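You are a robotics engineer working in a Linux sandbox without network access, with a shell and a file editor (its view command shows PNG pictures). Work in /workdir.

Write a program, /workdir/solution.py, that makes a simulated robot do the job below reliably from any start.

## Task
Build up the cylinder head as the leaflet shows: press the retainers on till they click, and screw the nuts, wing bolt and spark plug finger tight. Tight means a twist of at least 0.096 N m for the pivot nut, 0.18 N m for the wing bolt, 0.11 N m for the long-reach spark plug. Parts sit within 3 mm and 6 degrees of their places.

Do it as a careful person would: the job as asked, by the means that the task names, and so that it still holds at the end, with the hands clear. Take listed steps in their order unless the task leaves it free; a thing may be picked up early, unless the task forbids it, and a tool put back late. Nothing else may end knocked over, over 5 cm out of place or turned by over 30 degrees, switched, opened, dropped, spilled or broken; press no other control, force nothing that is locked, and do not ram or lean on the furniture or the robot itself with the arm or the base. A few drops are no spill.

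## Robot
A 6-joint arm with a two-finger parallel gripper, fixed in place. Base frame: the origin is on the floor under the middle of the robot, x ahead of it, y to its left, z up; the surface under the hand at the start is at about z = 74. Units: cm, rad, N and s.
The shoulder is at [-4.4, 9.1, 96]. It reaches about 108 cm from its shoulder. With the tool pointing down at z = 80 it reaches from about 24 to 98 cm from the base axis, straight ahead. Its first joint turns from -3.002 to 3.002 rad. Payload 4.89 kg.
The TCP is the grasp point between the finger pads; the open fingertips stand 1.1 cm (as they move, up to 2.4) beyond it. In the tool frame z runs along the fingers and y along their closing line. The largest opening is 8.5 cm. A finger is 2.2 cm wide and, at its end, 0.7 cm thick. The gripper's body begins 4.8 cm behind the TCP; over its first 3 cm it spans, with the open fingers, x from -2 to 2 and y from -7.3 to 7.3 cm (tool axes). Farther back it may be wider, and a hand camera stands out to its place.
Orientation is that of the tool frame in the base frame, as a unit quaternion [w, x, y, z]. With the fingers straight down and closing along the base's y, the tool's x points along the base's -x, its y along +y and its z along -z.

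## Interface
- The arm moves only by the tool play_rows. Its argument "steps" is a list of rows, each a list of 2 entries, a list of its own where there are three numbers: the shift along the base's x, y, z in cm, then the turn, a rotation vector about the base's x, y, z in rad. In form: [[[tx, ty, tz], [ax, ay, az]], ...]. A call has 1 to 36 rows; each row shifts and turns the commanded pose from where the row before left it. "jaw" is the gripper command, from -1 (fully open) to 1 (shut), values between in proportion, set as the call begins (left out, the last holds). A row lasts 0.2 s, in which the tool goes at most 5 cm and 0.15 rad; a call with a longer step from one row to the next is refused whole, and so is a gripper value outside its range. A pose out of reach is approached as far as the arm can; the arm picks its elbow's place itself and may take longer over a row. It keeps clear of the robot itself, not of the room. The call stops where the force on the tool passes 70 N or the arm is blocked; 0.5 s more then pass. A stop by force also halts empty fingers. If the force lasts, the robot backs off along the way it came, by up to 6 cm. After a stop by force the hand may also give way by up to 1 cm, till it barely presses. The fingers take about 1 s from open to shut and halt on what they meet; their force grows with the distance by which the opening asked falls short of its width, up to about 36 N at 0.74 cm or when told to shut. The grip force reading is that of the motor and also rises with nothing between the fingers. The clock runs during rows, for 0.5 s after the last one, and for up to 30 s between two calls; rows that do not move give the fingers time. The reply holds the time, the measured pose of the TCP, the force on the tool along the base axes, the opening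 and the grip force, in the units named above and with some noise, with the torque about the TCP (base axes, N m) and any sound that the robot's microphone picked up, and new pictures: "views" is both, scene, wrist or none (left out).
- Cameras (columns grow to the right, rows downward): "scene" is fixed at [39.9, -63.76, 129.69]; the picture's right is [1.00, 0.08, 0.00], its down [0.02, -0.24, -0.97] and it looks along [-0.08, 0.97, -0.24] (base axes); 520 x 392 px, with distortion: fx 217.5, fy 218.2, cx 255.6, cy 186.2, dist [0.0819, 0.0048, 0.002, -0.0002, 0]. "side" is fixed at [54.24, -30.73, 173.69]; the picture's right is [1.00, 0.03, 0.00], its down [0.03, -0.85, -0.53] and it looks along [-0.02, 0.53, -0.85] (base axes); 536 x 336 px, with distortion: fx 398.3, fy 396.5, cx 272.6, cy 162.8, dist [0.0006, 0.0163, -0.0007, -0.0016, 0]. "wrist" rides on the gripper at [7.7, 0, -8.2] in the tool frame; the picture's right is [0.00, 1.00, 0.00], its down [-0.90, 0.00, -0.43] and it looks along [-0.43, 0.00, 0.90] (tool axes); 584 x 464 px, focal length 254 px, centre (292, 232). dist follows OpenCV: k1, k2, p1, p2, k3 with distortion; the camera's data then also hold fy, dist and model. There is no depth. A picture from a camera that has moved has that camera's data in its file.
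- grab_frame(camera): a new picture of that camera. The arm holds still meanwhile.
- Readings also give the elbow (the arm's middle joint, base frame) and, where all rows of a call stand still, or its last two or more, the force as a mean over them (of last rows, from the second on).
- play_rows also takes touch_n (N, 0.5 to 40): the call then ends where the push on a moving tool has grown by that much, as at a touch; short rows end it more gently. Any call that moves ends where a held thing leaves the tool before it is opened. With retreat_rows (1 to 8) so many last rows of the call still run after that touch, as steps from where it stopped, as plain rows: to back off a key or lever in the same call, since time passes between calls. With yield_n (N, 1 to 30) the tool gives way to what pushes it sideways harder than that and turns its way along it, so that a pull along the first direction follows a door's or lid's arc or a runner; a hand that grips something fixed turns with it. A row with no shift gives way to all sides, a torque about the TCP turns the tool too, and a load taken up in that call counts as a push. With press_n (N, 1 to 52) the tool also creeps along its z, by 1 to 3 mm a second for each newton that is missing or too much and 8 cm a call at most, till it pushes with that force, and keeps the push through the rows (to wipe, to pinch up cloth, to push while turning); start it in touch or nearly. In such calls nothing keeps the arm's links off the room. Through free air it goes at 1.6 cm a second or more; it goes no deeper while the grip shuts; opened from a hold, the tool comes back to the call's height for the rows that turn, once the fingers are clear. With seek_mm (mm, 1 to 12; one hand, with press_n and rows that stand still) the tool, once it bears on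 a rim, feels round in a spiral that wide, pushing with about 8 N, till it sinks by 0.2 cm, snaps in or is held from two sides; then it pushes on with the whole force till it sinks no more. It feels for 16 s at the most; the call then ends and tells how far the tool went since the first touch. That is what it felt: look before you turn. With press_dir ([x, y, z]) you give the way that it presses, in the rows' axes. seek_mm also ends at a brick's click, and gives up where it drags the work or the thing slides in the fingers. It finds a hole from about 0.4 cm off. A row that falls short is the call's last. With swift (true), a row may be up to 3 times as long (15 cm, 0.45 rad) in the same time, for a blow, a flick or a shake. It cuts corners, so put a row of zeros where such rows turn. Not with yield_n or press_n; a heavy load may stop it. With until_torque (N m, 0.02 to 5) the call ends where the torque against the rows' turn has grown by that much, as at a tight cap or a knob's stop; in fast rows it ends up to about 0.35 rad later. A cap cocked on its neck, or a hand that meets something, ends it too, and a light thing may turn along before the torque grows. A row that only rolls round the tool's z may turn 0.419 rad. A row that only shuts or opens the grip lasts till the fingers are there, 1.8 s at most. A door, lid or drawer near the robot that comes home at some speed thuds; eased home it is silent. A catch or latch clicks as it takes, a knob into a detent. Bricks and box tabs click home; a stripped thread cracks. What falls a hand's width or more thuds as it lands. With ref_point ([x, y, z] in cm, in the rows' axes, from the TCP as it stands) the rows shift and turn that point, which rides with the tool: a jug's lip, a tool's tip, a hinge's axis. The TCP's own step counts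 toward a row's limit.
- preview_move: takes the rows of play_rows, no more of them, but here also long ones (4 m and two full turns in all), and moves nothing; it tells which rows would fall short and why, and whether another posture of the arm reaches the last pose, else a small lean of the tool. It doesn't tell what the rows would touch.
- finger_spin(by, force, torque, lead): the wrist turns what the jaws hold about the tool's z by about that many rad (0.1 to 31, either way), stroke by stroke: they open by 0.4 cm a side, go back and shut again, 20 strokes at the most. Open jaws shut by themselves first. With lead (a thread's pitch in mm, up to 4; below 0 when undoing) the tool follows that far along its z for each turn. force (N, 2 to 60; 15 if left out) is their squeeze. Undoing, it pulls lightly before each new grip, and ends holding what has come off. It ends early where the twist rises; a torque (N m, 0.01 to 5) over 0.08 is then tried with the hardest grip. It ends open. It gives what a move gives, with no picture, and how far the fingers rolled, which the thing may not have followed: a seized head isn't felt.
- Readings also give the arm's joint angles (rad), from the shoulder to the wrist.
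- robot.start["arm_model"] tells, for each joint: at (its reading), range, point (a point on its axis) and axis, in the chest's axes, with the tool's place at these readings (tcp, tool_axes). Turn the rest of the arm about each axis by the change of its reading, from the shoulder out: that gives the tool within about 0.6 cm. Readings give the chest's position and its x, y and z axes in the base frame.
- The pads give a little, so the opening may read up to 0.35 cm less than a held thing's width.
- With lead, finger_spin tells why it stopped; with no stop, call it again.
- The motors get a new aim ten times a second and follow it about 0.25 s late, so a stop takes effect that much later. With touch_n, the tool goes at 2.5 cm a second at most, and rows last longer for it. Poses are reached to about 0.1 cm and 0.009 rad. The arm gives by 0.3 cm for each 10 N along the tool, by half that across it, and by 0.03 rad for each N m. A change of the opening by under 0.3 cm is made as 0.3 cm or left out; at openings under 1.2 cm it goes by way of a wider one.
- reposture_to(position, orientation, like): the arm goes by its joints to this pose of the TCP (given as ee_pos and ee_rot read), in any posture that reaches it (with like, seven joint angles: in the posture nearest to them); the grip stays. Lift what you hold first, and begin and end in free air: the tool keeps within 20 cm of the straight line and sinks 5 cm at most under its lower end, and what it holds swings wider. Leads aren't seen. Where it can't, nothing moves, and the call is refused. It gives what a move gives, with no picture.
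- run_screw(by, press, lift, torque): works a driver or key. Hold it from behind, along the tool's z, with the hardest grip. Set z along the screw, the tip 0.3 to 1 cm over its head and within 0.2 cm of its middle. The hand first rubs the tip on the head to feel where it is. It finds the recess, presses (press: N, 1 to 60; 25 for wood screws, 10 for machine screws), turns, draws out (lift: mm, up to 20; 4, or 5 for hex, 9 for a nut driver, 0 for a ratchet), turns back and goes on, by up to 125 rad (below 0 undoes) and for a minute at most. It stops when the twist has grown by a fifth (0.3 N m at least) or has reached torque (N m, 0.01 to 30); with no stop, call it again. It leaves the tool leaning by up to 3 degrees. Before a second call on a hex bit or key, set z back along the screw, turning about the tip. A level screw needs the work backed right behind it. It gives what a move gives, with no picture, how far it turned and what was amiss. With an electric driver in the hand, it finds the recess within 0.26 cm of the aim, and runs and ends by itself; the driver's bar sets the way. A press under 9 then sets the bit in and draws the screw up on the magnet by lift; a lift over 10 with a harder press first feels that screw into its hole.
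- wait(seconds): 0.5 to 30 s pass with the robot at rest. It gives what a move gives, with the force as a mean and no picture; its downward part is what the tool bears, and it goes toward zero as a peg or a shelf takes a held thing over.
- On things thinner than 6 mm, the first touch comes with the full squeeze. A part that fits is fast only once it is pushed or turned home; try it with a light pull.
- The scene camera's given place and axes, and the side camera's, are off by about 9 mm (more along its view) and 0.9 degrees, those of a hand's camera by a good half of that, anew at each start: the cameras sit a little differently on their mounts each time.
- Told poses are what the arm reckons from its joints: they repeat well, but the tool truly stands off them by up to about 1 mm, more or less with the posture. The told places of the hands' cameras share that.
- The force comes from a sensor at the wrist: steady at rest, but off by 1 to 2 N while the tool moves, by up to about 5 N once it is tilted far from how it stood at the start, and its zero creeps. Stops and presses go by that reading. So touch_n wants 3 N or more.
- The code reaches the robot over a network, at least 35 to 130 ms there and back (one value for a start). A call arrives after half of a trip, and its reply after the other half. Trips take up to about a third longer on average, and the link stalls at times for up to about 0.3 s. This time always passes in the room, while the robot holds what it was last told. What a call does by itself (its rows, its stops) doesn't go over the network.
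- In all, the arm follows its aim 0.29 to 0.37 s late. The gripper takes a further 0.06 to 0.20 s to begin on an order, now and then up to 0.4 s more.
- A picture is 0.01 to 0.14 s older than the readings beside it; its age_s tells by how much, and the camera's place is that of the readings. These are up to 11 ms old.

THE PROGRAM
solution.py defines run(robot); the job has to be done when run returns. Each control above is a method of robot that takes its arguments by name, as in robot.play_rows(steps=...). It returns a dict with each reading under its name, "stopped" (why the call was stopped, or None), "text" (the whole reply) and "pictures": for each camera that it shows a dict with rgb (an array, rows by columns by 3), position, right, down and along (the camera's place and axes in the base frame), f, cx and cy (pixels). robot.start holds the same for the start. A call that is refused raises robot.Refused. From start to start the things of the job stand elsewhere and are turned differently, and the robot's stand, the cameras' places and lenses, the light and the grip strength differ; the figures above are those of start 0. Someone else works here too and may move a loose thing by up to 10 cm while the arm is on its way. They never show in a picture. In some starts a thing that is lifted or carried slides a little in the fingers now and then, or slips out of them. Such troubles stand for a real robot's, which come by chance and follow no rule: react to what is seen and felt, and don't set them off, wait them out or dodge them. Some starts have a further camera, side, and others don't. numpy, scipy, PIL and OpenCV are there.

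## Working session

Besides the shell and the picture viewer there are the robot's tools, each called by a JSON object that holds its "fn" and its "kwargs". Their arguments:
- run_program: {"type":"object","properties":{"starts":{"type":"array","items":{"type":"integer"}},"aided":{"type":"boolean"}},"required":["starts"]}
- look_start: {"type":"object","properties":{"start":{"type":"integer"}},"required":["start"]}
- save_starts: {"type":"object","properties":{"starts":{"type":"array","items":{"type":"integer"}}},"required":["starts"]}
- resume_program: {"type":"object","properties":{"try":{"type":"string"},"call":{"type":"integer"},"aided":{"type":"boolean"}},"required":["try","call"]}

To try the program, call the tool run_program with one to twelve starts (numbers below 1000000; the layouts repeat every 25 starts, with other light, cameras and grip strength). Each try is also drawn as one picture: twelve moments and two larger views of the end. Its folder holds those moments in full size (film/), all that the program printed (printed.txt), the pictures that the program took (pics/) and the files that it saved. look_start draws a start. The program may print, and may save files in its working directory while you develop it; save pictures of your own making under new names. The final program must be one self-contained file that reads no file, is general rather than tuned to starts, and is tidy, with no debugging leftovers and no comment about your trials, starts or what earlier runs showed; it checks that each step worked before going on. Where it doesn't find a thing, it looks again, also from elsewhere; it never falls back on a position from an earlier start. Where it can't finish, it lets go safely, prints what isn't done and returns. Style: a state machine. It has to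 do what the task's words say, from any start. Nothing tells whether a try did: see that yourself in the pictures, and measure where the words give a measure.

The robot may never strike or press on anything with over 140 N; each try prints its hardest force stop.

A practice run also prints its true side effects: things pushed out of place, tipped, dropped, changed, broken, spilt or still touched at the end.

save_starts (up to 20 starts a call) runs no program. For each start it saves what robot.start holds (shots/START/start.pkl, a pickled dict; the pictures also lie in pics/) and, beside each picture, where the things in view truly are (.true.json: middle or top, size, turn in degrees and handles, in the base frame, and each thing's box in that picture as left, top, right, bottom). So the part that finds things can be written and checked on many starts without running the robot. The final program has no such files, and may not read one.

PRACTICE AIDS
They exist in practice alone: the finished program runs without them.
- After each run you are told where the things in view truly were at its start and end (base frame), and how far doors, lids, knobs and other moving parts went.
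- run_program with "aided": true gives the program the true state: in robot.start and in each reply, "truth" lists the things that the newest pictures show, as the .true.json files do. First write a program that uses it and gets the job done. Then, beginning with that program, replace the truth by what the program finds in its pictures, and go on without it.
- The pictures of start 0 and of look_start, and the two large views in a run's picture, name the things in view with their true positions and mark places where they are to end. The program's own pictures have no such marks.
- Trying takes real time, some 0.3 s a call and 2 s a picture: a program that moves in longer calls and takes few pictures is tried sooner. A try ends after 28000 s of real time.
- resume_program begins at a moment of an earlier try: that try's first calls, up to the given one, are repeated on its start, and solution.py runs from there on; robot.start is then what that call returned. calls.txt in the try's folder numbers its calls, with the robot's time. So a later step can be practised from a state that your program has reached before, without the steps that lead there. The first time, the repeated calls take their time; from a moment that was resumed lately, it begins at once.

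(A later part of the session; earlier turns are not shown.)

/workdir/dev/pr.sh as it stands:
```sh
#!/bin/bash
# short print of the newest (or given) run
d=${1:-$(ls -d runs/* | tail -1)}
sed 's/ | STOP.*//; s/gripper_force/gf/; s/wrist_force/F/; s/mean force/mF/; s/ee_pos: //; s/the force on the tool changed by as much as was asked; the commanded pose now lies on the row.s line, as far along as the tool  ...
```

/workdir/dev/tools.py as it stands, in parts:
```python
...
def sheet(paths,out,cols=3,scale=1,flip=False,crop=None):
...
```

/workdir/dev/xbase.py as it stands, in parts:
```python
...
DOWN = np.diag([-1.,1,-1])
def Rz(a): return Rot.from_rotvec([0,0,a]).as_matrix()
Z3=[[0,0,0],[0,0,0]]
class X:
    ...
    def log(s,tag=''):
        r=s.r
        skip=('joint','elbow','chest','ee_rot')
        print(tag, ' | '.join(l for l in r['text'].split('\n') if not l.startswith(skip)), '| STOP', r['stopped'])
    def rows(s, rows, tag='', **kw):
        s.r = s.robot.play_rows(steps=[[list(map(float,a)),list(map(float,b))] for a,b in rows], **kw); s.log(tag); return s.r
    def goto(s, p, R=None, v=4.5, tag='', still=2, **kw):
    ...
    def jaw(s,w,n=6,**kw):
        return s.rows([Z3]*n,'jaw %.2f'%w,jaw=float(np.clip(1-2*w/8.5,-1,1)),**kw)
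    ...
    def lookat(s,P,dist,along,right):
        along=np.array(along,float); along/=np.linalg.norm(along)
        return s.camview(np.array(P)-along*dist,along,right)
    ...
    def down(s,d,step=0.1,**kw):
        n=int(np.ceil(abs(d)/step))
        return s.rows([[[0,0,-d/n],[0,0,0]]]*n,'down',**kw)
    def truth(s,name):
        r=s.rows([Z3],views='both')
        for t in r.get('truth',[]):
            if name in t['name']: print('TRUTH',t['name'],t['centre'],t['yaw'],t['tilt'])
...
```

View /workdir/runs/014_start15/film.png

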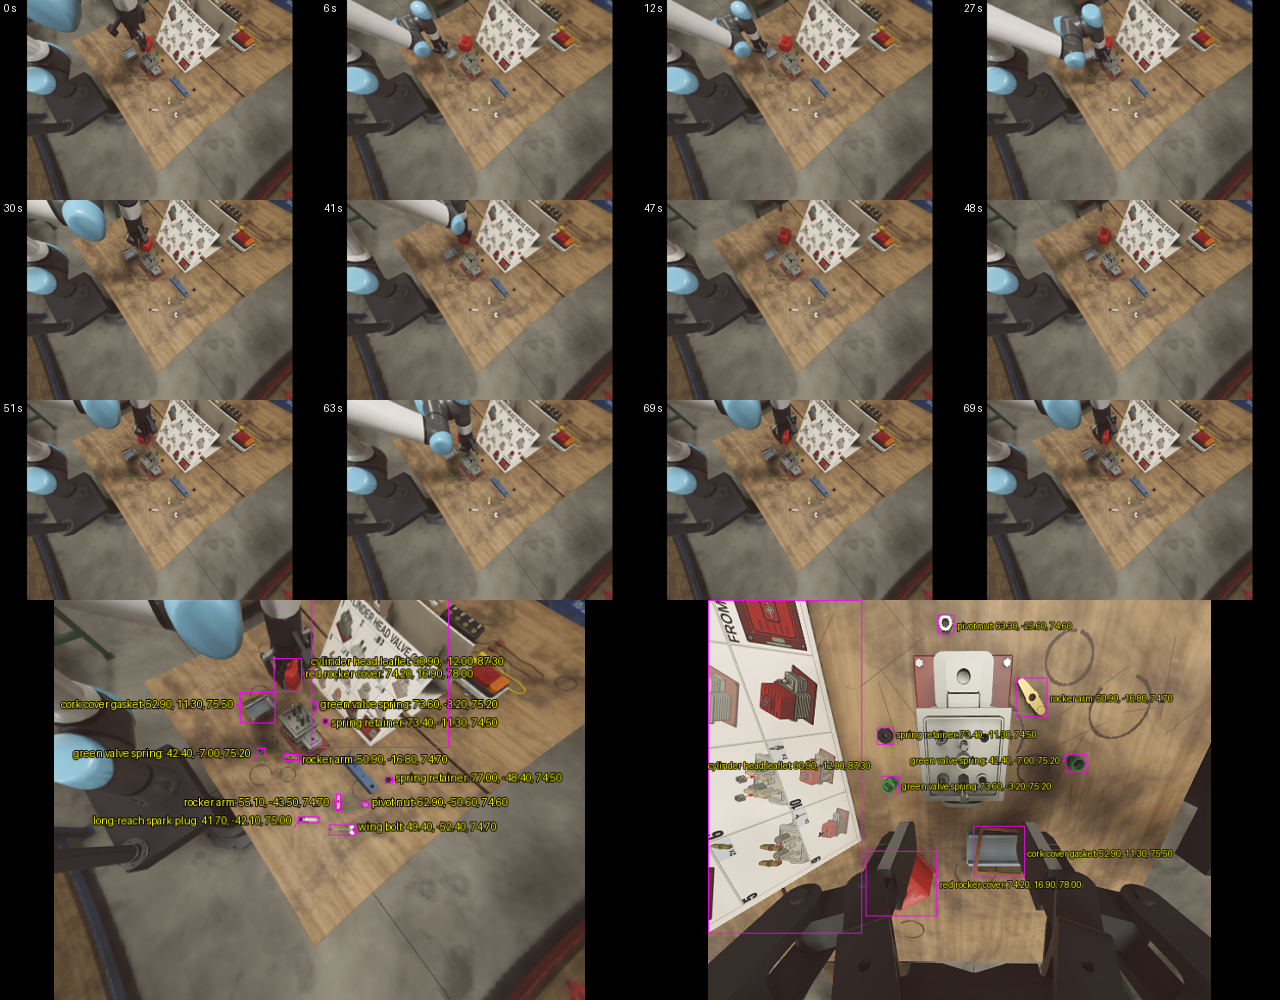

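```bash
cd /workdir && cat > dev/x8.py <<'EOF'
def lean(az,lam):
    e=np.array([np.cos(az),np.sin(az),0]); up=np.array([0,0,1.])
    z=-np.cos(lam)*up+np.sin(lam)*e; xx=np.cos(lam)*e+np.sin(lam)*up
    return np.array([xx,np.cross(z,xx),z]).T
def T_(x,name):
    r=x.rows([Z3],views='both')
    return [t for t in r['truth'] if name in t['name']][0]
def run(robot):
    x=X(robot)
    H=np.array([61.05,-9.97,74])
    t=T_(x,'gasket'); a=np.radians(t['yaw']+180)
    P=np.array(t['centre'])+4.95*np.array([-np.sin(a),np.cos(a),0])
    R=Rz(a)@DOWN
    x.goto([P[0],P[1],100],R,jaw=1-2*2.2/8.5)
    x.goto([P[0],P[1],80],R)
    x.goto([P[0],P[1],75.3+2.44],R,v=0.3,touch_n=4)
    x.jaw(0)
    x.goto([P[0],P[1],80],R,v=1)
    x.goto([P[0],P[1],98],R)
    R=Rz(np.pi/2)@DOWN
    T=H+[-4.95,0,0]
    x.goto([T[0],T[1],98],R)
    x.goto(T+[0,0,11.5+2.44],R,v=1,touch_n=4)
    x.down(1.5,0.05,touch_n=4)
    x.jaw(1.4)
    x.goto(x.p+[0,0,14],v=2)
    x.truth('gasket')
    t=T_(x,'rocker cover'); a=np.radians(t['yaw']+180); P=t['centre']
    R=Rz(a)@DOWN
    x.goto([P[0],P[1],102],R,jaw=1-2*5.5/8.5)
    x.goto([P[0],P[1],74+6.9+2.33],R,v=1.5,touch_n=5,views='wrist')
    x.jaw(0,views='wrist')
    x.goto([P[0],P[1],103],R,v=2,views='wrist')
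    x.truth('cover')
    R=Rz(np.pi/2)@DOWN
    x.goto([H[0],H[1],103],R,views='both')
    x.truth('cover')
    x.goto(H+[0,0,11.5+6.9+2.33],R,v=1,touch_n=4,views='wrist')
    x.down(2,0.06,touch_n=5,views='wrist')
    x.jaw(5.5)
    x.goto(x.p+[0,0,10],v=2)
    x.truth('cover')
EOF
cat dev/xbase.py dev/x8.py > solution.py; tail -1 runs/014_start15/calls.txt
```

```text
24 69.2 s play_rows
```

{"fn": "resume_program", "kwargs": {"try": "014_start15", "call": 24, "aided": true}}

```text
start 15: the program ran to its end; ended at 138 s after 26 calls; force stops 0; side effects: none; picture: runs/015_start15/film.png
truly, at the start (base frame, cm): green valve spring middle [73.6, -3.2, 75.2], turned 50.0 degrees; push rod middle [69.0, -32.0, 79.2], turned -90.0 degrees; rocker arm middle [50.9, -16.8, 74.7], turned -139.0 degrees; green valve spring middle [42.4, -7.0, 75.2], turned -125.0 degrees; push rod middle [69.0, -36.5, 79.2], turned -90.0 degrees; rocker arm middle [55.1, -43.5, 74.7], turned -43.0 degrees; cork cover gasket middle [54.0, 11.0, 75.5], turned -90.0 degrees; red rocker cover middle [70.4, 9.5, 78.0], turned -146.0 degrees; spring retainer middle [73.4, -11.3, 74.5], turned 62.0 degrees; pivot nut middle [62.9, -50.6, 74.6], turned -153.0 degrees; spring retainer middle [77.0, -48.4, 74.5], turned -159.0 degrees; pivot nut middle [63.3, -25.6, 74.6], turned -125.0 degrees; wing bolt middle [49.4, -52.4, 74.7], turned 52.0 degrees; long-reach spark plug middle [41.7, -42.1, 75.0], turned 52.0 degrees; cylinder head leaflet middle [90.9, -12.0, 87.3], turned -90.0 degrees
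truly, at the end (base frame, cm): green valve spring middle [73.6, -3.2, 75.2], turned 50.0 degrees; push rod middle [69.0, -32.0, 79.2], turned -90.0 degrees; rocker arm middle [50.9, -16.8, 74.7], turned -139.0 degrees; green valve spring middle [42.4, -7.0, 75.2], turned -125.0 degrees; push rod middle [69.0, -36.5, 79.2], turned -90.0 degrees; rocker arm middle [55.1, -43.5, 74.7], turned -43.0 degrees; cork cover gasket middle [61.0, -9.9, 84.1], turned -90.0 degrees; red rocker cover middle [61.0, -10.1, 88.3], turned -90.0 degrees; spring retainer middle [73.4, -11.3, 74.5], turned 62.0 degrees; pivot nut middle [62.9, -50.6, 74.6], turned -153.0 degrees; spring retainer middle [77.0, -48.4, 74.5], turned -159.0 degrees; pivot nut middle [63.3, -25.6, 74.6], turned -125.0 degrees; wing bolt middle [49.4, -52.4, 74.7], turned 52.0 degrees; long-reach spark plug middle [41.7, -42.1, 75.0], turned 52.0 degrees; cylinder head leaflet middle [90.9, -12.0, 87.3], turned -90.0 degrees
 width: 5.51 | gripper_force: 0.1 | STOP None
jaw 0.00 t: 115.3 | ee_pos: [74.29, 16.85, 83.35] | wrist_force: [0.7, 0.2, 0.1] | mean force: [0.14, 0.43, 0.25] | torque: [-0.01, -0.03, -0.02] | width: 3.38 | gripper_force: 26.7 | STOP None
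 t: 118.4 | ee_pos: [74.17, 16.85, 102.99] | wrist_force: [0.6, -0.2, -2.2] | mean force: [0.27, -0.28, -2.09] | torque: [0.03, 0.08, -0.02] | width: 3.38 | gripper_force: 26.7 | STOP None
 t: 119.3 | ee_pos: [74.17, 16.85, 103.0] | wrist_force: [0.6, -0.2, -2.3] | mean force: [0.48, -0.29, -2.43] | torque: [0.03, 0.09, 0.0] | width: 3.38 | gripper_force: 26.3 | STOP None
TRUTH cork cover gasket [61.0, -9.9, 84.1] -90.0 0
TRUTH red rocker cover [74.1, 16.8, 97.7] -146.0 0
 t: 122.0 | ee_pos: [61.02, -9.95, 102.98] | wrist_force: [0.9, -0.1, -1.8] | mean force: [0.38, -0.63, -2.09] | torque: [0.02, 0.14, 0.0] | width: 3.38 | gripper_force: 27.1 | STOP None
 t: 122.8 | ee_pos: [61.04, -9.92, 102.98] | wrist_force: [0.8, -0.2, -2.0] | mean force: [0.87, -0.16, -1.92] | torque: [0.03, 0.11, -0.01] | width: 3.38 | gripper_force: 26.7 | STOP None
TRUTH cork cover gasket [61.0, -9.9, 84.1] -90.0 0
TRUTH red rocker cover [61.0, -10.0, 97.7] -90.0 0
 t: 127.3 | ee_pos: [61.04, -9.98, 94.74] | wrist_force: [0.4, -0.2, -1.3] | mean force: [0.44, -0.24, -1.41] | torque: [0.04, 0.06, 0.01] | width: 3.38 | gripper_force: 26.8 | STOP None
down t: 132.5 | ee_pos: [61.02, -10.04, 93.68] | wrist_force: [0.6, 0.2, -1.5] | torque: [0.06, 0.12, 0.03] | width: 3.38 | gripper_force: 27.3 | stopped in row 23: the force on the tool changed by as much as was asked; the commanded pose now lies on the row's line, as far along as the tool got | STOP stopped in row 23: the force on the tool changed by as much as was asked; the commanded pose now lies on the row's line, as far along as the tool got
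jaw 5.50 t: 134.8 | ee_pos: [61.03, -10.04, 93.68] | wrist_force: [0.8, -0.6, 0.5] | mean force: [0.77, -0.21, 0.14] | torque: [0.08, 0.14, 0.0] | width: 5.47 | gripper_force: 0.0 | STOP None
 t: 136.8 | ee_pos: [61.0, -10.04, 103.63] | wrist_force: [0.3, -0.3, -0.2] | mean force: [0.43, -0.06, 0.05] | torque: [0.03, 0.05, 0.0] | width: 5.47 | gripper_force: 0.1 | STOP None
 t: 137.7 | ee_pos: [61.0, -10.04, 103.62] | wrist_force: [0.7, -0.3, -0.2] | mean force: [0.57, -0.15, -0.22] | torque: [0.03, 0.12, 0.0] | width: 5.47 | gripper_force: 0.0 | STOP None
TRUTH cork cover gasket [61.0, -9.9, 84.1] -90.0 0
TRUTH red rocker cover [61.0, -10.1, 88.3] -90.0 0
```

```bash
cd /workdir && cat > dev/x9.py <<'EOF'
def lean(az,lam):
    e=np.array([np.cos(az),np.sin(az),0]); up=np.array([0,0,1.])
    z=-np.cos(lam)*up+np.sin(lam)*e; xx=np.cos(lam)*e+np.sin(lam)*up
    return np.array([xx,np.cross(z,xx),z]).T
def T_(x,name):
    r=x.rows([Z3],views='both')
    return [t for t in r['truth'] if name in t['name']][0]
def run(robot):
    x=X(robot)
    H=np.array([61.05,-9.97,74])
    x.goto([62,-42,100],DOWN)
    x.lookat(H+[8,-34,3],16,[0,0,-1],[0,1,0])
    x.goto([50,-50,100],DOWN)
    t=T_(x,'bolt'); az=np.radians(t['yaw']+90); lam=np.radians(45)
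    e=np.array([np.cos(az),np.sin(az),0])
    C=np.array(t['centre']); C[2]=74.72
    ax=e*np.cos(0.087)-np.array([0,0,np.sin(0.087)])
    tip=C+4.85*ax
    R=lean(az,lam)
    corner=C-0.95*e; corner[2]=74.15
    P=corner+1.1*R[:,0]-2.44*R[:,2]
    x.goto([P[0],P[1],96],R,jaw=1-2*2.6/8.5,views='wrist')
    x.goto(P+[0,0,4],R,views='wrist')
    x.goto(P,R,v=0.5,touch_n=4)
    x.jaw(0,views='both')
    tip_t=x.R.T@(tip-x.p); ax_t=x.R.T@ax
    x.goto(P+[0,0,3],R,v=1)
    x.goto(P+[0,0,16],R,views='both')
    x.truth('bolt')
    R2=lean(np.pi,-(np.pi/2-lam-0.087))
    print('axis',R2@ax_t)
    hole=H+[8,-31.45,3]
    x.goto(hole+[0,0,10]-R2@tip_t,R2,views='both')
    x.truth('bolt')
    x.goto(hole+[0,0,0.6]-R2@tip_t,R2,v=1.5,touch_n=4,views='wrist')
    x.truth('bolt')
    x.down(3.8,0.12,touch_n=4,views='wrist')
    x.truth('bolt')
EOF
cat dev/xbase.py dev/x9.py > solution.py; tail -1 runs/015_start15/calls.txt
```

```text
50 137.7 s play_rows
```

{"fn": "resume_program", "kwargs": {"try": "015_start15", "call": 50, "aided": true}}

```text
start 15: the program ran to its end; ended at 179 s after 17 calls; force stops 0; side effects: head bolt is still touched; picture: runs/016_start15/film.png
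truly, at the start (base frame, cm): green valve spring middle [73.6, -3.2, 75.2], turned 50.0 degrees; push rod middle [69.0, -32.0, 79.2], turned -90.0 degrees; rocker arm middle [50.9, -16.8, 74.7], turned -139.0 degrees; green valve spring middle [42.4, -7.0, 75.2], turned -125.0 degrees; push rod middle [69.0, -36.5, 79.2], turned -90.0 degrees; rocker arm middle [55.1, -43.5, 74.7], turned -43.0 degrees; cork cover gasket middle [54.0, 11.0, 75.5], turned -90.0 degrees; red rocker cover middle [70.4, 9.5, 78.0], turned -146.0 degrees; spring retainer middle [73.4, -11.3, 74.5], turned 62.0 degrees; pivot nut middle [62.9, -50.6, 74.6], turned -153.0 degrees; spring retainer middle [77.0, -48.4, 74.5], turned -159.0 degrees; pivot nut middle [63.3, -25.6, 74.6], turned -125.0 degrees; wing bolt middle [49.4, -52.4, 74.7], turned 52.0 degrees; long-reach spark plug middle [41.7, -42.1, 75.0], turned 52.0 degrees; cylinder head leaflet middle [90.9, -12.0, 87.3], turned -90.0 degrees
truly, at the end (base frame, cm): green valve spring middle [73.6, -3.2, 75.2], turned 50.0 degrees; push rod middle [69.0, -32.0, 79.2], turned -90.0 degrees; rocker arm middle [50.9, -16.8, 74.7], turned -139.0 degrees; green valve spring middle [42.4, -7.0, 75.2], turned -125.0 degrees; push rod middle [69.0, -36.5, 79.2], turned -90.0 degrees; rocker arm middle [55.1, -43.5, 74.7], turned -43.0 degrees; cork cover gasket middle [61.0, -9.9, 84.1], turned -90.0 degrees; red rocker cover middle [61.0, -10.1, 88.3], turned -90.0 degrees; spring retainer middle [73.4, -11.3, 74.5], turned 62.0 degrees; pivot nut middle [62.9, -50.6, 74.6], turned -153.0 degrees; spring retainer middle [77.0, -48.4, 74.5], turned -159.0 degrees; pivot nut middle [63.3, -25.6, 74.6], turned -125.0 degrees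; wing bolt middle [69.1, -41.5, 78.9], turned 86.0 degrees; long-reach spark plug middle [41.7, -42.1, 75.0], turned 52.0 degrees; cylinder head leaflet middle [90.9, -12.0, 87.3], turned -90.0 degrees
 | torque: [-0.06, 0.27, 0.21] | width: 2.56 | gripper_force: 0.1 | STOP None
 t: 151.4 | ee_pos: [50.92, -53.53, 80.67] | wrist_force: [2.0, 0.7, -0.8] | mean force: [1.98, 0.68, -1.57] | torque: [-0.01, 0.28, 0.18] | width: 2.56 | gripper_force: 0.1 | STOP None
 t: 154.3 | ee_pos: [50.91, -53.56, 76.63] | wrist_force: [2.3, 0.5, -0.7] | mean force: [2.12, 0.64, -0.88] | torque: [0.0, 0.28, 0.19] | width: 2.56 | gripper_force: 0.0 | STOP None
jaw 0.00 t: 156.6 | ee_pos: [50.9, -53.56, 76.63] | wrist_force: [1.9, 0.7, -0.7] | mean force: [2.1, 0.84, -0.71] | torque: [-0.01, 0.26, 0.18] | width: 0.58 | gripper_force: 24.3 | STOP None
 t: 158.5 | ee_pos: [50.89, -53.56, 79.7] | wrist_force: [1.9, 0.3, -1.5] | mean force: [1.86, 0.6, -1.68] | torque: [0.06, 0.3, 0.13] | width: 0.58 | gripper_force: 24.9 | STOP None
 t: 160.2 | ee_pos: [50.86, -53.57, 92.65] | wrist_force: [1.8, 0.9, -1.5] | mean force: [1.52, 1.29, -0.66] | torque: [0.0, 0.29, 0.18] | width: 0.58 | gripper_force: 24.3 | STOP None
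 t: 161.1 | ee_pos: [50.87, -53.57, 92.65] | wrist_force: [1.9, 0.8, -1.5] | mean force: [1.91, 0.79, -1.82] | torque: [0.01, 0.31, 0.18] | width: 0.58 | gripper_force: 24.9 | STOP None
TRUTH wing bolt [49.4, -52.4, 90.7] 52.0 85
axis [ 3.82411841e-04 -4.33640803e-03 -9.99990525e-01]
 t: 164.7 | ee_pos: [67.35, -41.34, 93.84] | wrist_force: [1.6, -1.1, 0.9] | mean force: [1.88, -0.91, 1.41] | torque: [0.09, 0.3, 0.08] | width: 0.58 | gripper_force: 24.4 | STOP None
 t: 165.6 | ee_pos: [67.35, -41.34, 93.83] | wrist_force: [1.5, -1.1, 0.9] | mean force: [1.55, -1.06, 0.94] | torque: [0.1, 0.3, 0.1] | width: 0.58 | gripper_force: 24.7 | STOP None
TRUTH wing bolt [69.1, -41.3, 91.8] 86.0 0
 t: 170.4 | ee_pos: [67.23, -41.44, 84.53] | wrist_force: [2.3, -1.0, 1.9] | mean force: [1.97, -1.02, 1.7] | torque: [0.11, 0.47, 0.09] | width: 0.58 | gripper_force: 24.9 | STOP None
 t: 171.3 | ee_pos: [67.23, -41.44, 84.53] | wrist_force: [2.0, -0.9, 1.7] | mean force: [1.99, -1.0, 1.8] | torque: [0.09, 0.42, 0.08] | width: 0.58 | gripper_force: 24.6 | STOP None
TRUTH wing bolt [69.0, -41.5, 82.5] 86.0 0
down t: 178.4 | ee_pos: [67.23, -41.43, 80.86] | wrist_force: [1.9, -0.8, 4.1] | torque: [0.15, 0.35, 0.1] | width: 0.58 | gripper_force: 24.5 | STOP None
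 t: 179.3 | ee_pos: [67.23, -41.43, 80.86] | wrist_force: [1.9, -0.7, 4.1] | mean force: [2.1, -0.82, 4.23] | torque: [0.12, 0.31, 0.08] | width: 0.58 | gripper_force: 24.2 | STOP None
TRUTH wing bolt [69.1, -41.5, 78.9] 86.0 0
```

```bash
cd /workdir && cat > dev/x10.py <<'EOF'
def T_(x,name):
    r=x.rows([Z3],views='both')
    return [t for t in r['truth'] if name in t['name']][0]
def run(robot):
    x=X(robot)
    H=np.array([61.05,-9.97,74])
    x.jaw(2.6)
    x.truth('bolt')
    x.goto(x.p-6*x.R[:,2],v=1,views='wrist')
    x.truth('bolt')
    x.goto([66,-42,98],DOWN,jaw=1-2*5.2/8.5)
    t=T_(x,'bolt'); print(t)
    R=Rz(np.radians(t['yaw']-90))@DOWN
    P=np.array([69.05,-41.45,74+8.4+2.3])
    x.goto(P+[0,0,4],R,views='wrist')
    x.goto(P,R,v=0.5,touch_n=4,views='wrist')
    x.jaw(0,views='wrist')
    x.truth('bolt')
    x.goto(P+[0,0,4],R,v=0.5)
    x.goto(P+[0,0,21],R,views='wrist')
    x.truth('bolt')
    x.goto([H[0],H[1],P[2]+21],R,views='wrist')
    x.truth('bolt')
    x.goto([H[0]-0.03,H[1]-0.08,P[2]+18.9],R,v=1,views='wrist')
    x.down(1.5,0.06,touch_n=4)
    x.truth('bolt')
    if not x.r['stopped']: x.down(6.5,0.2,touch_n=4)
    x.truth('bolt')
EOF
cat dev/xbase.py dev/x10.py > solution.py; tail -1 runs/016_start15/calls.txt
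```

```text
67 179.3 s play_rows
```

{"fn": "resume_program", "kwargs": {"try": "016_start15", "call": 67, "aided": true}}

```text
start 15: the program ran to its end; ended at 223 s after 20 calls; force stops 0; side effects: head bolt is still touched; picture: runs/017_start15/film.png
truly, at the start (base frame, cm): green valve spring middle [73.6, -3.2, 75.2], turned 50.0 degrees; push rod middle [69.0, -32.0, 79.2], turned -90.0 degrees; rocker arm middle [50.9, -16.8, 74.7], turned -139.0 degrees; green valve spring middle [42.4, -7.0, 75.2], turned -125.0 degrees; push rod middle [69.0, -36.5, 79.2], turned -90.0 degrees; rocker arm middle [55.1, -43.5, 74.7], turned -43.0 degrees; cork cover gasket middle [54.0, 11.0, 75.5], turned -90.0 degrees; red rocker cover middle [70.4, 9.5, 78.0], turned -146.0 degrees; spring retainer middle [73.4, -11.3, 74.5], turned 62.0 degrees; pivot nut middle [62.9, -50.6, 74.6], turned -153.0 degrees; spring retainer middle [77.0, -48.4, 74.5], turned -159.0 degrees; pivot nut middle [63.3, -25.6, 74.6], turned -125.0 degrees; wing bolt middle [49.4, -52.4, 74.7], turned 52.0 degrees; long-reach spark plug middle [41.7, -42.1, 75.0], turned 52.0 degrees; cylinder head leaflet middle [90.9, -12.0, 87.3], turned -90.0 degrees
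truly, at the end (base frame, cm): green valve spring middle [73.6, -3.2, 75.2], turned 50.0 degrees; push rod middle [69.0, -32.0, 79.2], turned -90.0 degrees; rocker arm middle [50.9, -16.8, 74.7], turned -139.0 degrees; green valve spring middle [42.4, -7.0, 75.2], turned -125.0 degrees; push rod middle [69.0, -36.5, 79.2], turned -90.0 degrees; rocker arm middle [55.1, -43.5, 74.7], turned -43.0 degrees; cork cover gasket middle [61.0, -9.9, 84.1], turned -90.0 degrees; red rocker cover middle [61.1, -10.1, 88.3], turned -90.0 degrees; spring retainer middle [73.4, -11.3, 74.5], turned 62.0 degrees; pivot nut middle [62.9, -50.6, 74.6], turned -153.0 degrees; spring retainer middle [77.0, -48.4, 74.5], turned -159.0 degrees; pivot nut middle [63.3, -25.6, 74.6], turned -125.0 degrees; wing bolt middle [61.1, -10.1, 90.5], turned 83.0 degrees; long-reach spark plug middle [41.7, -42.1, 75.0], turned 52.0 degrees; cylinder head leaflet middle [90.9, -12.0, 87.3], turned -90.0 degrees
OP None
 t: 197.4 | ee_pos: [69.02, -41.46, 84.68] | wrist_force: [0.7, -0.2, 1.3] | mean force: [0.78, -0.33, 1.19] | torque: [0.05, 0.11, 0.0] | width: 3.6 | gripper_force: 26.8 | STOP None
TRUTH wing bolt [69.2, -41.5, 78.9] 83.0 3
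 t: 200.3 | ee_pos: [69.02, -41.46, 88.69] | wrist_force: [0.4, -0.3, -0.5] | mean force: [0.49, -0.22, -0.44] | torque: [0.05, 0.07, -0.02] | width: 3.6 | gripper_force: 26.8 | STOP None
 t: 202.2 | ee_pos: [69.08, -41.45, 105.72] | wrist_force: [0.7, -0.3, -0.6] | mean force: [0.41, 0.19, 0.15] | torque: [0.04, 0.1, 0.01] | width: 3.6 | gripper_force: 26.7 | STOP None
 t: 203.1 | ee_pos: [69.08, -41.46, 105.71] | wrist_force: [0.7, -0.3, -0.4] | mean force: [0.66, -0.23, -0.43] | torque: [0.04, 0.11, 0.01] | width: 3.6 | gripper_force: 27.0 | STOP None
TRUTH wing bolt [69.2, -41.5, 99.9] 83.0 3
 t: 205.8 | ee_pos: [61.08, -9.89, 105.67] | wrist_force: [0.3, -0.3, 0.0] | mean force: [0.23, 0.47, -0.05] | torque: [0.05, 0.06, 0.0] | width: 3.6 | gripper_force: 26.7 | STOP None
 t: 206.7 | ee_pos: [61.07, -9.91, 105.67] | wrist_force: [0.2, 0.0, 0.0] | mean force: [0.28, -0.06, 0.08] | torque: [0.02, 0.04, 0.0] | width: 3.6 | gripper_force: 27.1 | STOP None
TRUTH wing bolt [61.2, -10.0, 99.8] 82.0 3
 t: 208.4 | ee_pos: [61.01, -10.14, 103.63] | wrist_force: [0.2, 0.1, 0.1] | mean force: [0.29, 0.13, 0.08] | torque: [-0.01, 0.04, 0.01] | width: 3.6 | gripper_force: 26.4 | STOP None
down t: 214.1 | ee_pos: [61.06, -10.1, 102.13] | wrist_force: [0.5, -0.2, 0.3] | torque: [0.07, 0.09, 0.0] | width: 3.6 | gripper_force: 27.1 | STOP None
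 t: 214.9 | ee_pos: [61.07, -10.1, 102.14] | wrist_force: [0.5, -0.1, 0.0] | mean force: [0.46, -0.16, -0.04] | torque: [0.05, 0.09, 0.0] | width: 3.6 | gripper_force: 27.1 | STOP None
TRUTH wing bolt [61.2, -10.2, 96.3] 83.0 3
down t: 221.9 | ee_pos: [60.98, -10.11, 96.28] | wrist_force: [-0.5, -0.1, -0.5] | torque: [0.01, 0.14, 0.0] | width: 3.6 | gripper_force: 26.3 | stopped in row 32: the force on the tool changed by as much as was asked; the commanded pose now lies on the row's line, as far along as the tool got | STOP stopped in row 32: the force on the tool changed by as much as was asked; the commanded pose now lies on the row's line, as far along as the tool got
 t: 222.8 | ee_pos: [60.98, -10.11, 96.29] | wrist_force: [-0.7, -0.2, -0.5] | mean force: [-0.59, -0.13, -0.55] | torque: [0.02, 0.12, 0.0] | width: 3.6 | gripper_force: 26.3 | STOP None
TRUTH wing bolt [61.1, -10.1, 90.5] 83.0 3
```

```bash
cd /workdir && bash dev/pr.sh | cut -c1-210; ls runs/016_start15/pics/*wrist.png runs/017_start15/pics/*wrist.png | xargs -n1 basename | tr '\n' ' '
```

```text
jaw 2.60 t: 182.1 | [67.25, -41.41, 80.87] | F: [1.9, -0.8, 2.0] | mF: [1.87, -0.98, 1.78] | T: [0.09, 0.39, 0.07] | w: 2.59 | gf: 0.1
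 t: 183.0 | [67.25, -41.41, 80.87] | F: [1.7, -0.8, 1.8] | mF: [1.89, -0.99, 1.78] | T: [0.09, 0.36, 0.07] | w: 2.59 | gf: 0.1
TRUTH wing bolt [69.2, -41.4, 78.9] 83.0 3
 t: 185.5 | [63.41, -41.4, 85.39] | F: [2.1, -1.0, 0.9] | mF: [1.99, -0.86, 0.96] | T: [0.1, 0.31, 0.08] | w: 2.59 | gf: 0.1
 t: 186.4 | [63.41, -41.4, 85.4] | F: [2.0, -0.9, 1.1] | mF: [2.13, -0.94, 0.87] | T: [0.09, 0.32, 0.08] | w: 2.59 | gf: 0.0
TRUTH wing bolt [69.2, -41.4, 78.9] 83.0 3
 t: 188.7 | [65.98, -41.96, 98.0] | F: [0.6, -0.4, 0.0] | mF: [0.23, -0.16, 0.25] | T: [0.06, 0.1, -0.01] | w: 5.18 | gf: 0.1
 t: 189.6 | [65.98, -41.97, 98.0] | F: [0.7, -0.2, 0.1] | mF: [0.57, -0.41, 0.09] | T: [0.04, 0.1, -0.01] | w: 5.18 | gf: 0.0
{'name': 'wing bolt', 'centre': [69.2, -41.4, 78.9], 'size': [3.6, 1.8, 9.7], 'yaw': 83.0, 'tilt': 3, 'foot_top_z': [73.9, 83.8]}
 t: 191.3 | [69.03, -41.45, 88.74] | F: [0.1, -0.1, 0.2] | mF: [0.56, -0.25, -0.15] | T: [0.03, 0.02, -0.01] | w: 5.18 | gf: 0.1
 t: 194.2 | [69.03, -41.46, 84.67] | F: [0.5, -0.4, 0.9] | mF: [0.73, -0.37, 0.64] | T: [0.07, 0.08, 0.0] | w: 5.18 | gf: 0.1
jaw 0.00 t: 196.5 | [69.02, -41.46, 84.68] | F: [0.8, -0.2, 1.3] | mF: [0.77, -0.34, 1.05] | T: [0.05, 0.11, -0.01] | w: 3.6 | gf: 26.8
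 t: 197.4 | [69.02, -41.46, 84.68] | F: [0.7, -0.2, 1.3] | mF: [0.78, -0.33, 1.19] | T: [0.05, 0.11, 0.0] | w: 3.6 | gf: 26.8
TRUTH wing bolt [69.2, -41.5, 78.9] 83.0 3
 t: 200.3 | [69.02, -41.46, 88.69] | F: [0.4, -0.3, -0.5] | mF: [0.49, -0.22, -0.44] | T: [0.05, 0.07, -0.02] | w: 3.6 | gf: 26.8
 t: 202.2 | [69.08, -41.45, 105.72] | F: [0.7, -0.3, -0.6] | mF: [0.41, 0.19, 0.15] | T: [0.04, 0.1, 0.01] | w: 3.6 | gf: 26.7
 t: 203.1 | [69.08, -41.46, 105.71] | F: [0.7, -0.3, -0.4] | mF: [0.66, -0.23, -0.43] | T: [0.04, 0.11, 0.01] | w: 3.6 | gf: 27.0
TRUTH wing bolt [69.2, -41.5, 99.9] 83.0 3
 t: 205.8 | [61.08, -9.89, 105.67] | F: [0.3, -0.3, 0.0] | mF: [0.23, 0.47, -0.05] | T: [0.05, 0.06, 0.0] | w: 3.6 | gf: 26.7
 t: 206.7 | [61.07, -9.91, 105.67] | F: [0.2, 0.0, 0.0] | mF: [0.28, -0.06, 0.08] | T: [0.02, 0.04, 0.0] | w: 3.6 | gf: 27.1
TRUTH wing bolt [61.2, -10.0, 99.8] 82.0 3
 t: 208.4 | [61.01, -10.14, 103.63] | F: [0.2, 0.1, 0.1] | mF: [0.29, 0.13, 0.08] | T: [-0.01, 0.04, 0.01] | w: 3.6 | gf: 26.4
down t: 214.1 | [61.06, -10.1, 102.13] | F: [0.5, -0.2, 0.3] | T: [0.07, 0.09, 0.0] | w: 3.6 | gf: 27.1
 t: 214.9 | [61.07, -10.1, 102.14] | F: [0.5, -0.1, 0.0] | mF: [0.46, -0.16, -0.04] | T: [0.05, 0.09, 0.0] | w: 3.6 | gf: 27.1
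TRUTH wing bolt [61.2, -10.2, 96.3] 83.0 3
down t: 221.9 | [60.98, -10.11, 96.28] | F: [-0.5, -0.1, -0.5] | T: [0.01, 0.14, 0.0] | w: 3.6 | gf: 26.3 | stopped in row 32: TOUCH
 t: 222.8 | [60.98, -10.11, 96.29] | F: [-0.7, -0.2, -0.5] | mF: [-0.59, -0.13, -0.55] | T: [0.02, 0.12, 0.0] | w: 3.6 | gf: 26.3
TRUTH wing bolt [61.1, -10.1, 90.5] 83.0 3
071_wrist.png 073_wrist.png 076_wrist.png 077_wrist.png 078_wrist.png 080_wrist.png 082_wrist.png 083_wrist.png 084_wrist.png 085_wrist.png 086_wrist.png 087_wrist.png 088_wrist.png 089_wrist.png 094_wrist.png 096_wrist.png 097_wrist.png 098_wrist.png 100_wrist.png 101_wrist.png 102_wrist.png 103_wrist.png 104_wrist.png 106_wrist.png 107_wrist.png 108_wrist.png 109_wrist.png 110_wrist.png 112_wrist.png 114_wrist.png 
```

```bash
cd /workdir && cat > dev/x11.py <<'EOF'
def run(robot):
    x=X(robot)
    for k in range(5):
        x.r=robot.finger_spin(by=20,force=15,torque=0.27,lead=1.25); x.log('spin')
        s=x.r['stopped']
        x.truth('bolt')
        if s and 'twist' in s: break
    x.jaw(5.5)
    x.goto(x.p+[0,0,8],v=1,views='wrist')
    x.truth('cover')
EOF
cat dev/xbase.py dev/x11.py > solution.py; tail -1 runs/017_start15/calls.txt
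python3 - <<'EOF'
import sys; sys.path.insert(0,'dev')
from tools import *
sheet([f'runs/016_start15/pics/{n:03d}_wrist.png' for n in (71,77,78,80,85,88)]+[f'runs/017_start15/pics/{n:03d}_wrist.png' for n in (101,106,110)],'/tmp/a.png',3)
EOF
```

```text
87 222.8 s play_rows
```

{"fn": "resume_program", "kwargs": {"try": "017_start15", "call": 87, "aided": true}}

```text
start 15: the program ran to its end; ended at 540 s after 13 calls; force stops 0; side effects: none; picture: runs/018_start15/film.png
truly, at the start (base frame, cm): green valve spring middle [73.6, -3.2, 75.2], turned 50.0 degrees; push rod middle [69.0, -32.0, 79.2], turned -90.0 degrees; rocker arm middle [50.9, -16.8, 74.7], turned -139.0 degrees; green valve spring middle [42.4, -7.0, 75.2], turned -125.0 degrees; push rod middle [69.0, -36.5, 79.2], turned -90.0 degrees; rocker arm middle [55.1, -43.5, 74.7], turned -43.0 degrees; cork cover gasket middle [54.0, 11.0, 75.5], turned -90.0 degrees; red rocker cover middle [70.4, 9.5, 78.0], turned -146.0 degrees; spring retainer middle [73.4, -11.3, 74.5], turned 62.0 degrees; pivot nut middle [62.9, -50.6, 74.6], turned -153.0 degrees; spring retainer middle [77.0, -48.4, 74.5], turned -159.0 degrees; pivot nut middle [63.3, -25.6, 74.6], turned -125.0 degrees; wing bolt middle [49.4, -52.4, 74.7], turned 52.0 degrees; long-reach spark plug middle [41.7, -42.1, 75.0], turned 52.0 degrees; cylinder head leaflet middle [90.9, -12.0, 87.3], turned -90.0 degrees
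truly, at the end (base frame, cm): green valve spring middle [73.6, -3.2, 75.2], turned 50.0 degrees; push rod middle [69.0, -32.0, 79.2], turned -90.0 degrees; rocker arm middle [50.9, -16.8, 74.7], turned -139.0 degrees; green valve spring middle [42.4, -7.0, 75.2], turned -125.0 degrees; push rod middle [69.0, -36.5, 79.2], turned -90.0 degrees; rocker arm middle [55.1, -43.5, 74.7], turned -43.0 degrees; cork cover gasket middle [61.0, -9.9, 84.1], turned -90.0 degrees; red rocker cover middle [61.0, -10.0, 88.3], turned -91.0 degrees; spring retainer middle [73.4, -11.3, 74.5], turned 62.0 degrees; pivot nut middle [62.9, -50.6, 74.6], turned -153.0 degrees; spring retainer middle [77.0, -48.4, 74.5], turned -159.0 degrees; pivot nut middle [63.3, -25.6, 74.6], turned -125.0 degrees; wing bolt middle [61.0, -10.0, 89.9], turned -174.0 degrees; long-reach spark plug middle [41.7, -42.1, 75.0], turned 52.0 degrees; cylinder head leaflet middle [90.9, -12.0, 87.3], turned -90.0 degrees
 96.3] | wrist_force: [0.1, 0.1, -0.2] | mean force: [0.06, 0.18, 0.16] | torque: [-0.01, 0.01, -0.01] | width: 0.4 | gripper_force: 23.5 | fingers rolled: 5.341 | strokes: 3 | stopped: the grip shut on nothing | STOP the grip shut on nothing
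 t: 333.0 | ee_pos: [61.06, -9.94, 96.3] | wrist_force: [0.1, 0.3, -0.5] | mean force: [0.01, 0.2, -0.28] | torque: [-0.04, -0.01, -0.01] | width: 0.4 | gripper_force: 23.2 | STOP None
TRUTH wing bolt [61.0, -10.0, 89.9] -83.0 0
spin t: 400.9 | ee_pos: [61.09, -9.94, 96.27] | wrist_force: [0.6, -0.2, 0.0] | mean force: [0.53, -0.31, -0.05] | torque: [0.04, 0.09, 0.0] | width: 1.3 | gripper_force: 0.0 | fingers rolled: 17.279 | strokes: 7 | STOP None
 t: 401.8 | ee_pos: [61.09, -9.94, 96.27] | wrist_force: [0.4, -0.2, -0.1] | mean force: [0.5, -0.21, -0.05] | torque: [0.05, 0.07, 0.01] | width: 1.3 | gripper_force: 0.1 | STOP None
TRUTH wing bolt [61.0, -10.0, 89.9] -173.0 0
spin t: 463.0 | ee_pos: [61.08, -9.95, 96.26] | wrist_force: [0.6, -0.3, 0.5] | mean force: [0.53, -0.3, 0.42] | torque: [0.06, 0.11, -0.01] | width: 1.3 | gripper_force: 0.0 | fingers rolled: 15.708 | strokes: 6 | STOP None
 t: 463.9 | ee_pos: [61.08, -9.95, 96.26] | wrist_force: [0.3, -0.3, 0.6] | mean force: [0.5, -0.23, 0.44] | torque: [0.05, 0.07, -0.01] | width: 1.3 | gripper_force: 0.1 | STOP None
TRUTH wing bolt [61.0, -10.0, 89.9] -174.0 0
spin t: 533.3 | ee_pos: [60.98, -9.94, 96.29] | wrist_force: [0.7, -0.3, 0.1] | mean force: [0.53, -0.17, -0.12] | torque: [0.04, 0.12, 0.0] | width: 1.3 | gripper_force: 0.1 | fingers rolled: 18.85 | strokes: 7 | STOP None
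 t: 534.2 | ee_pos: [60.98, -9.94, 96.29] | wrist_force: [0.6, -0.3, -0.3] | mean force: [0.51, -0.19, -0.11] | torque: [0.05, 0.1, 0.01] | width: 1.3 | gripper_force: 0.1 | STOP None
TRUTH wing bolt [61.0, -10.0, 89.9] -174.0 0
jaw 5.50 t: 536.7 | ee_pos: [60.98, -9.94, 96.28] | wrist_force: [0.4, -0.4, -0.1] | mean force: [0.51, -0.19, -0.07] | torque: [0.05, 0.06, 0.0] | width: 5.51 | gripper_force: 0.0 | STOP None
 t: 539.4 | ee_pos: [60.97, -9.93, 104.28] | wrist_force: [0.6, -0.2, -0.5] | mean force: [0.48, -0.1, -0.25] | torque: [0.03, 0.11, -0.01] | width: 5.51 | gripper_force: 0.0 | STOP None
 t: 540.3 | ee_pos: [60.97, -9.94, 104.27] | wrist_force: [0.5, -0.2, -0.5] | mean force: [0.56, -0.12, -0.4] | torque: [0.03, 0.1, -0.01] | width: 5.51 | gripper_force: 0.0 | STOP None
TRUTH cork cover gasket [61.0, -9.9, 84.1] -90.0 0
TRUTH red rocker cover [61.0, -10.0, 88.3] -91.0 0
```

View /tmp/a.png

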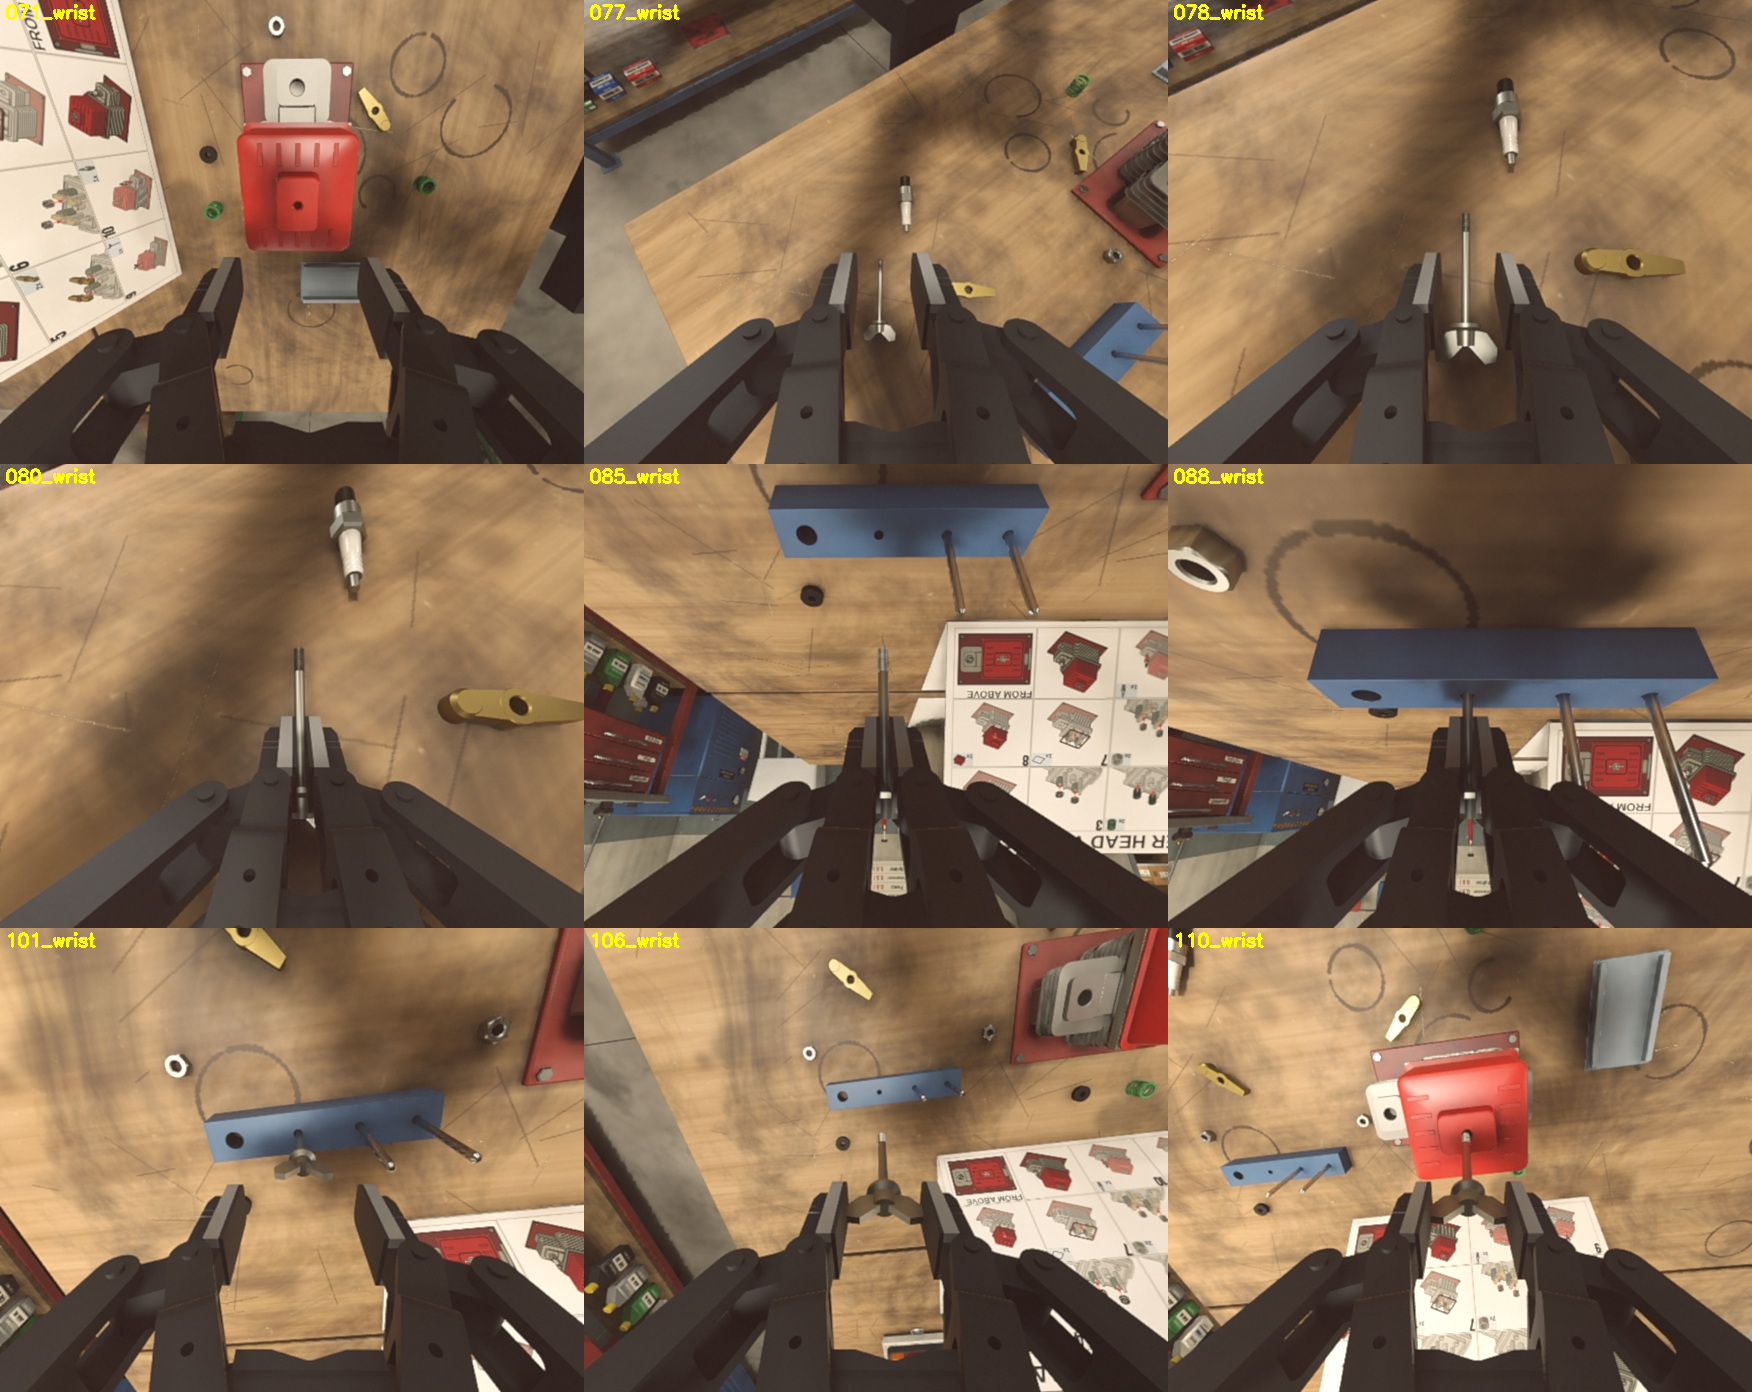

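```bash
cd /workdir && bash dev/pr.sh | cut -c1-260 | head -8
```

```text
spin t: 288.9 | [61.02, -9.94, 96.39] | F: [0.3, 0.2, 0.3] | mF: [0.37, 0.25, 0.33] | T: [-0.01, 0.05, 0.0] | w: 5.29 | gf: 0.0 | fingers rolled: 18.675 | strokes: 7
 t: 289.8 | [61.02, -9.94, 96.39] | F: [0.4, 0.0, 0.2] | mF: [0.4, 0.25, 0.33] | T: [0.01, 0.06, -0.01] | w: 5.29 | gf: 0.0
TRUTH wing bolt [61.0, -10.0, 90.0] 108.0 0
spin t: 332.1 | [61.06, -9.94, 96.3] | F: [0.1, 0.1, -0.2] | mF: [0.06, 0.18, 0.16] | T: [-0.01, 0.01, -0.01] | w: 0.4 | gf: 23.5 | fingers rolled: 5.341 | strokes: 3 | stopped: the grip shut on nothing
 t: 333.0 | [61.06, -9.94, 96.3] | F: [0.1, 0.3, -0.5] | mF: [0.01, 0.2, -0.28] | T: [-0.04, -0.01, -0.01] | w: 0.4 | gf: 23.2
TRUTH wing bolt [61.0, -10.0, 89.9] -83.0 0
spin t: 400.9 | [61.09, -9.94, 96.27] | F: [0.6, -0.2, 0.0] | mF: [0.53, -0.31, -0.05] | T: [0.04, 0.09, 0.0] | w: 1.3 | gf: 0.0 | fingers rolled: 17.279 | strokes: 7
 t: 401.8 | [61.09, -9.94, 96.27] | F: [0.4, -0.2, -0.1] | mF: [0.5, -0.21, -0.05] | T: [0.05, 0.07, 0.01] | w: 1.3 | gf: 0.1
```

```bash
cd /workdir && cat > dev/x11.py <<'EOF'
def run(robot):
    x=X(robot)
    x.jaw(4.6)
    x.truth('bolt')
    x.goto([61.03,-10.0,92.9+2.3],v=0.5)
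    x.jaw(0)
    for k in range(6):
        x.r=robot.finger_spin(by=20,force=15,torque=0.27,lead=1.25); x.log('spin')
        s=x.r['stopped']
        x.truth('bolt')
        if s and 'twist' in s: break
    x.jaw(5.5)
    x.goto(x.p+[0,0,8],v=1,views='wrist')
    x.truth('cover')
EOF
cat dev/xbase.py dev/x11.py > solution.py
```

```text
(no output)
```

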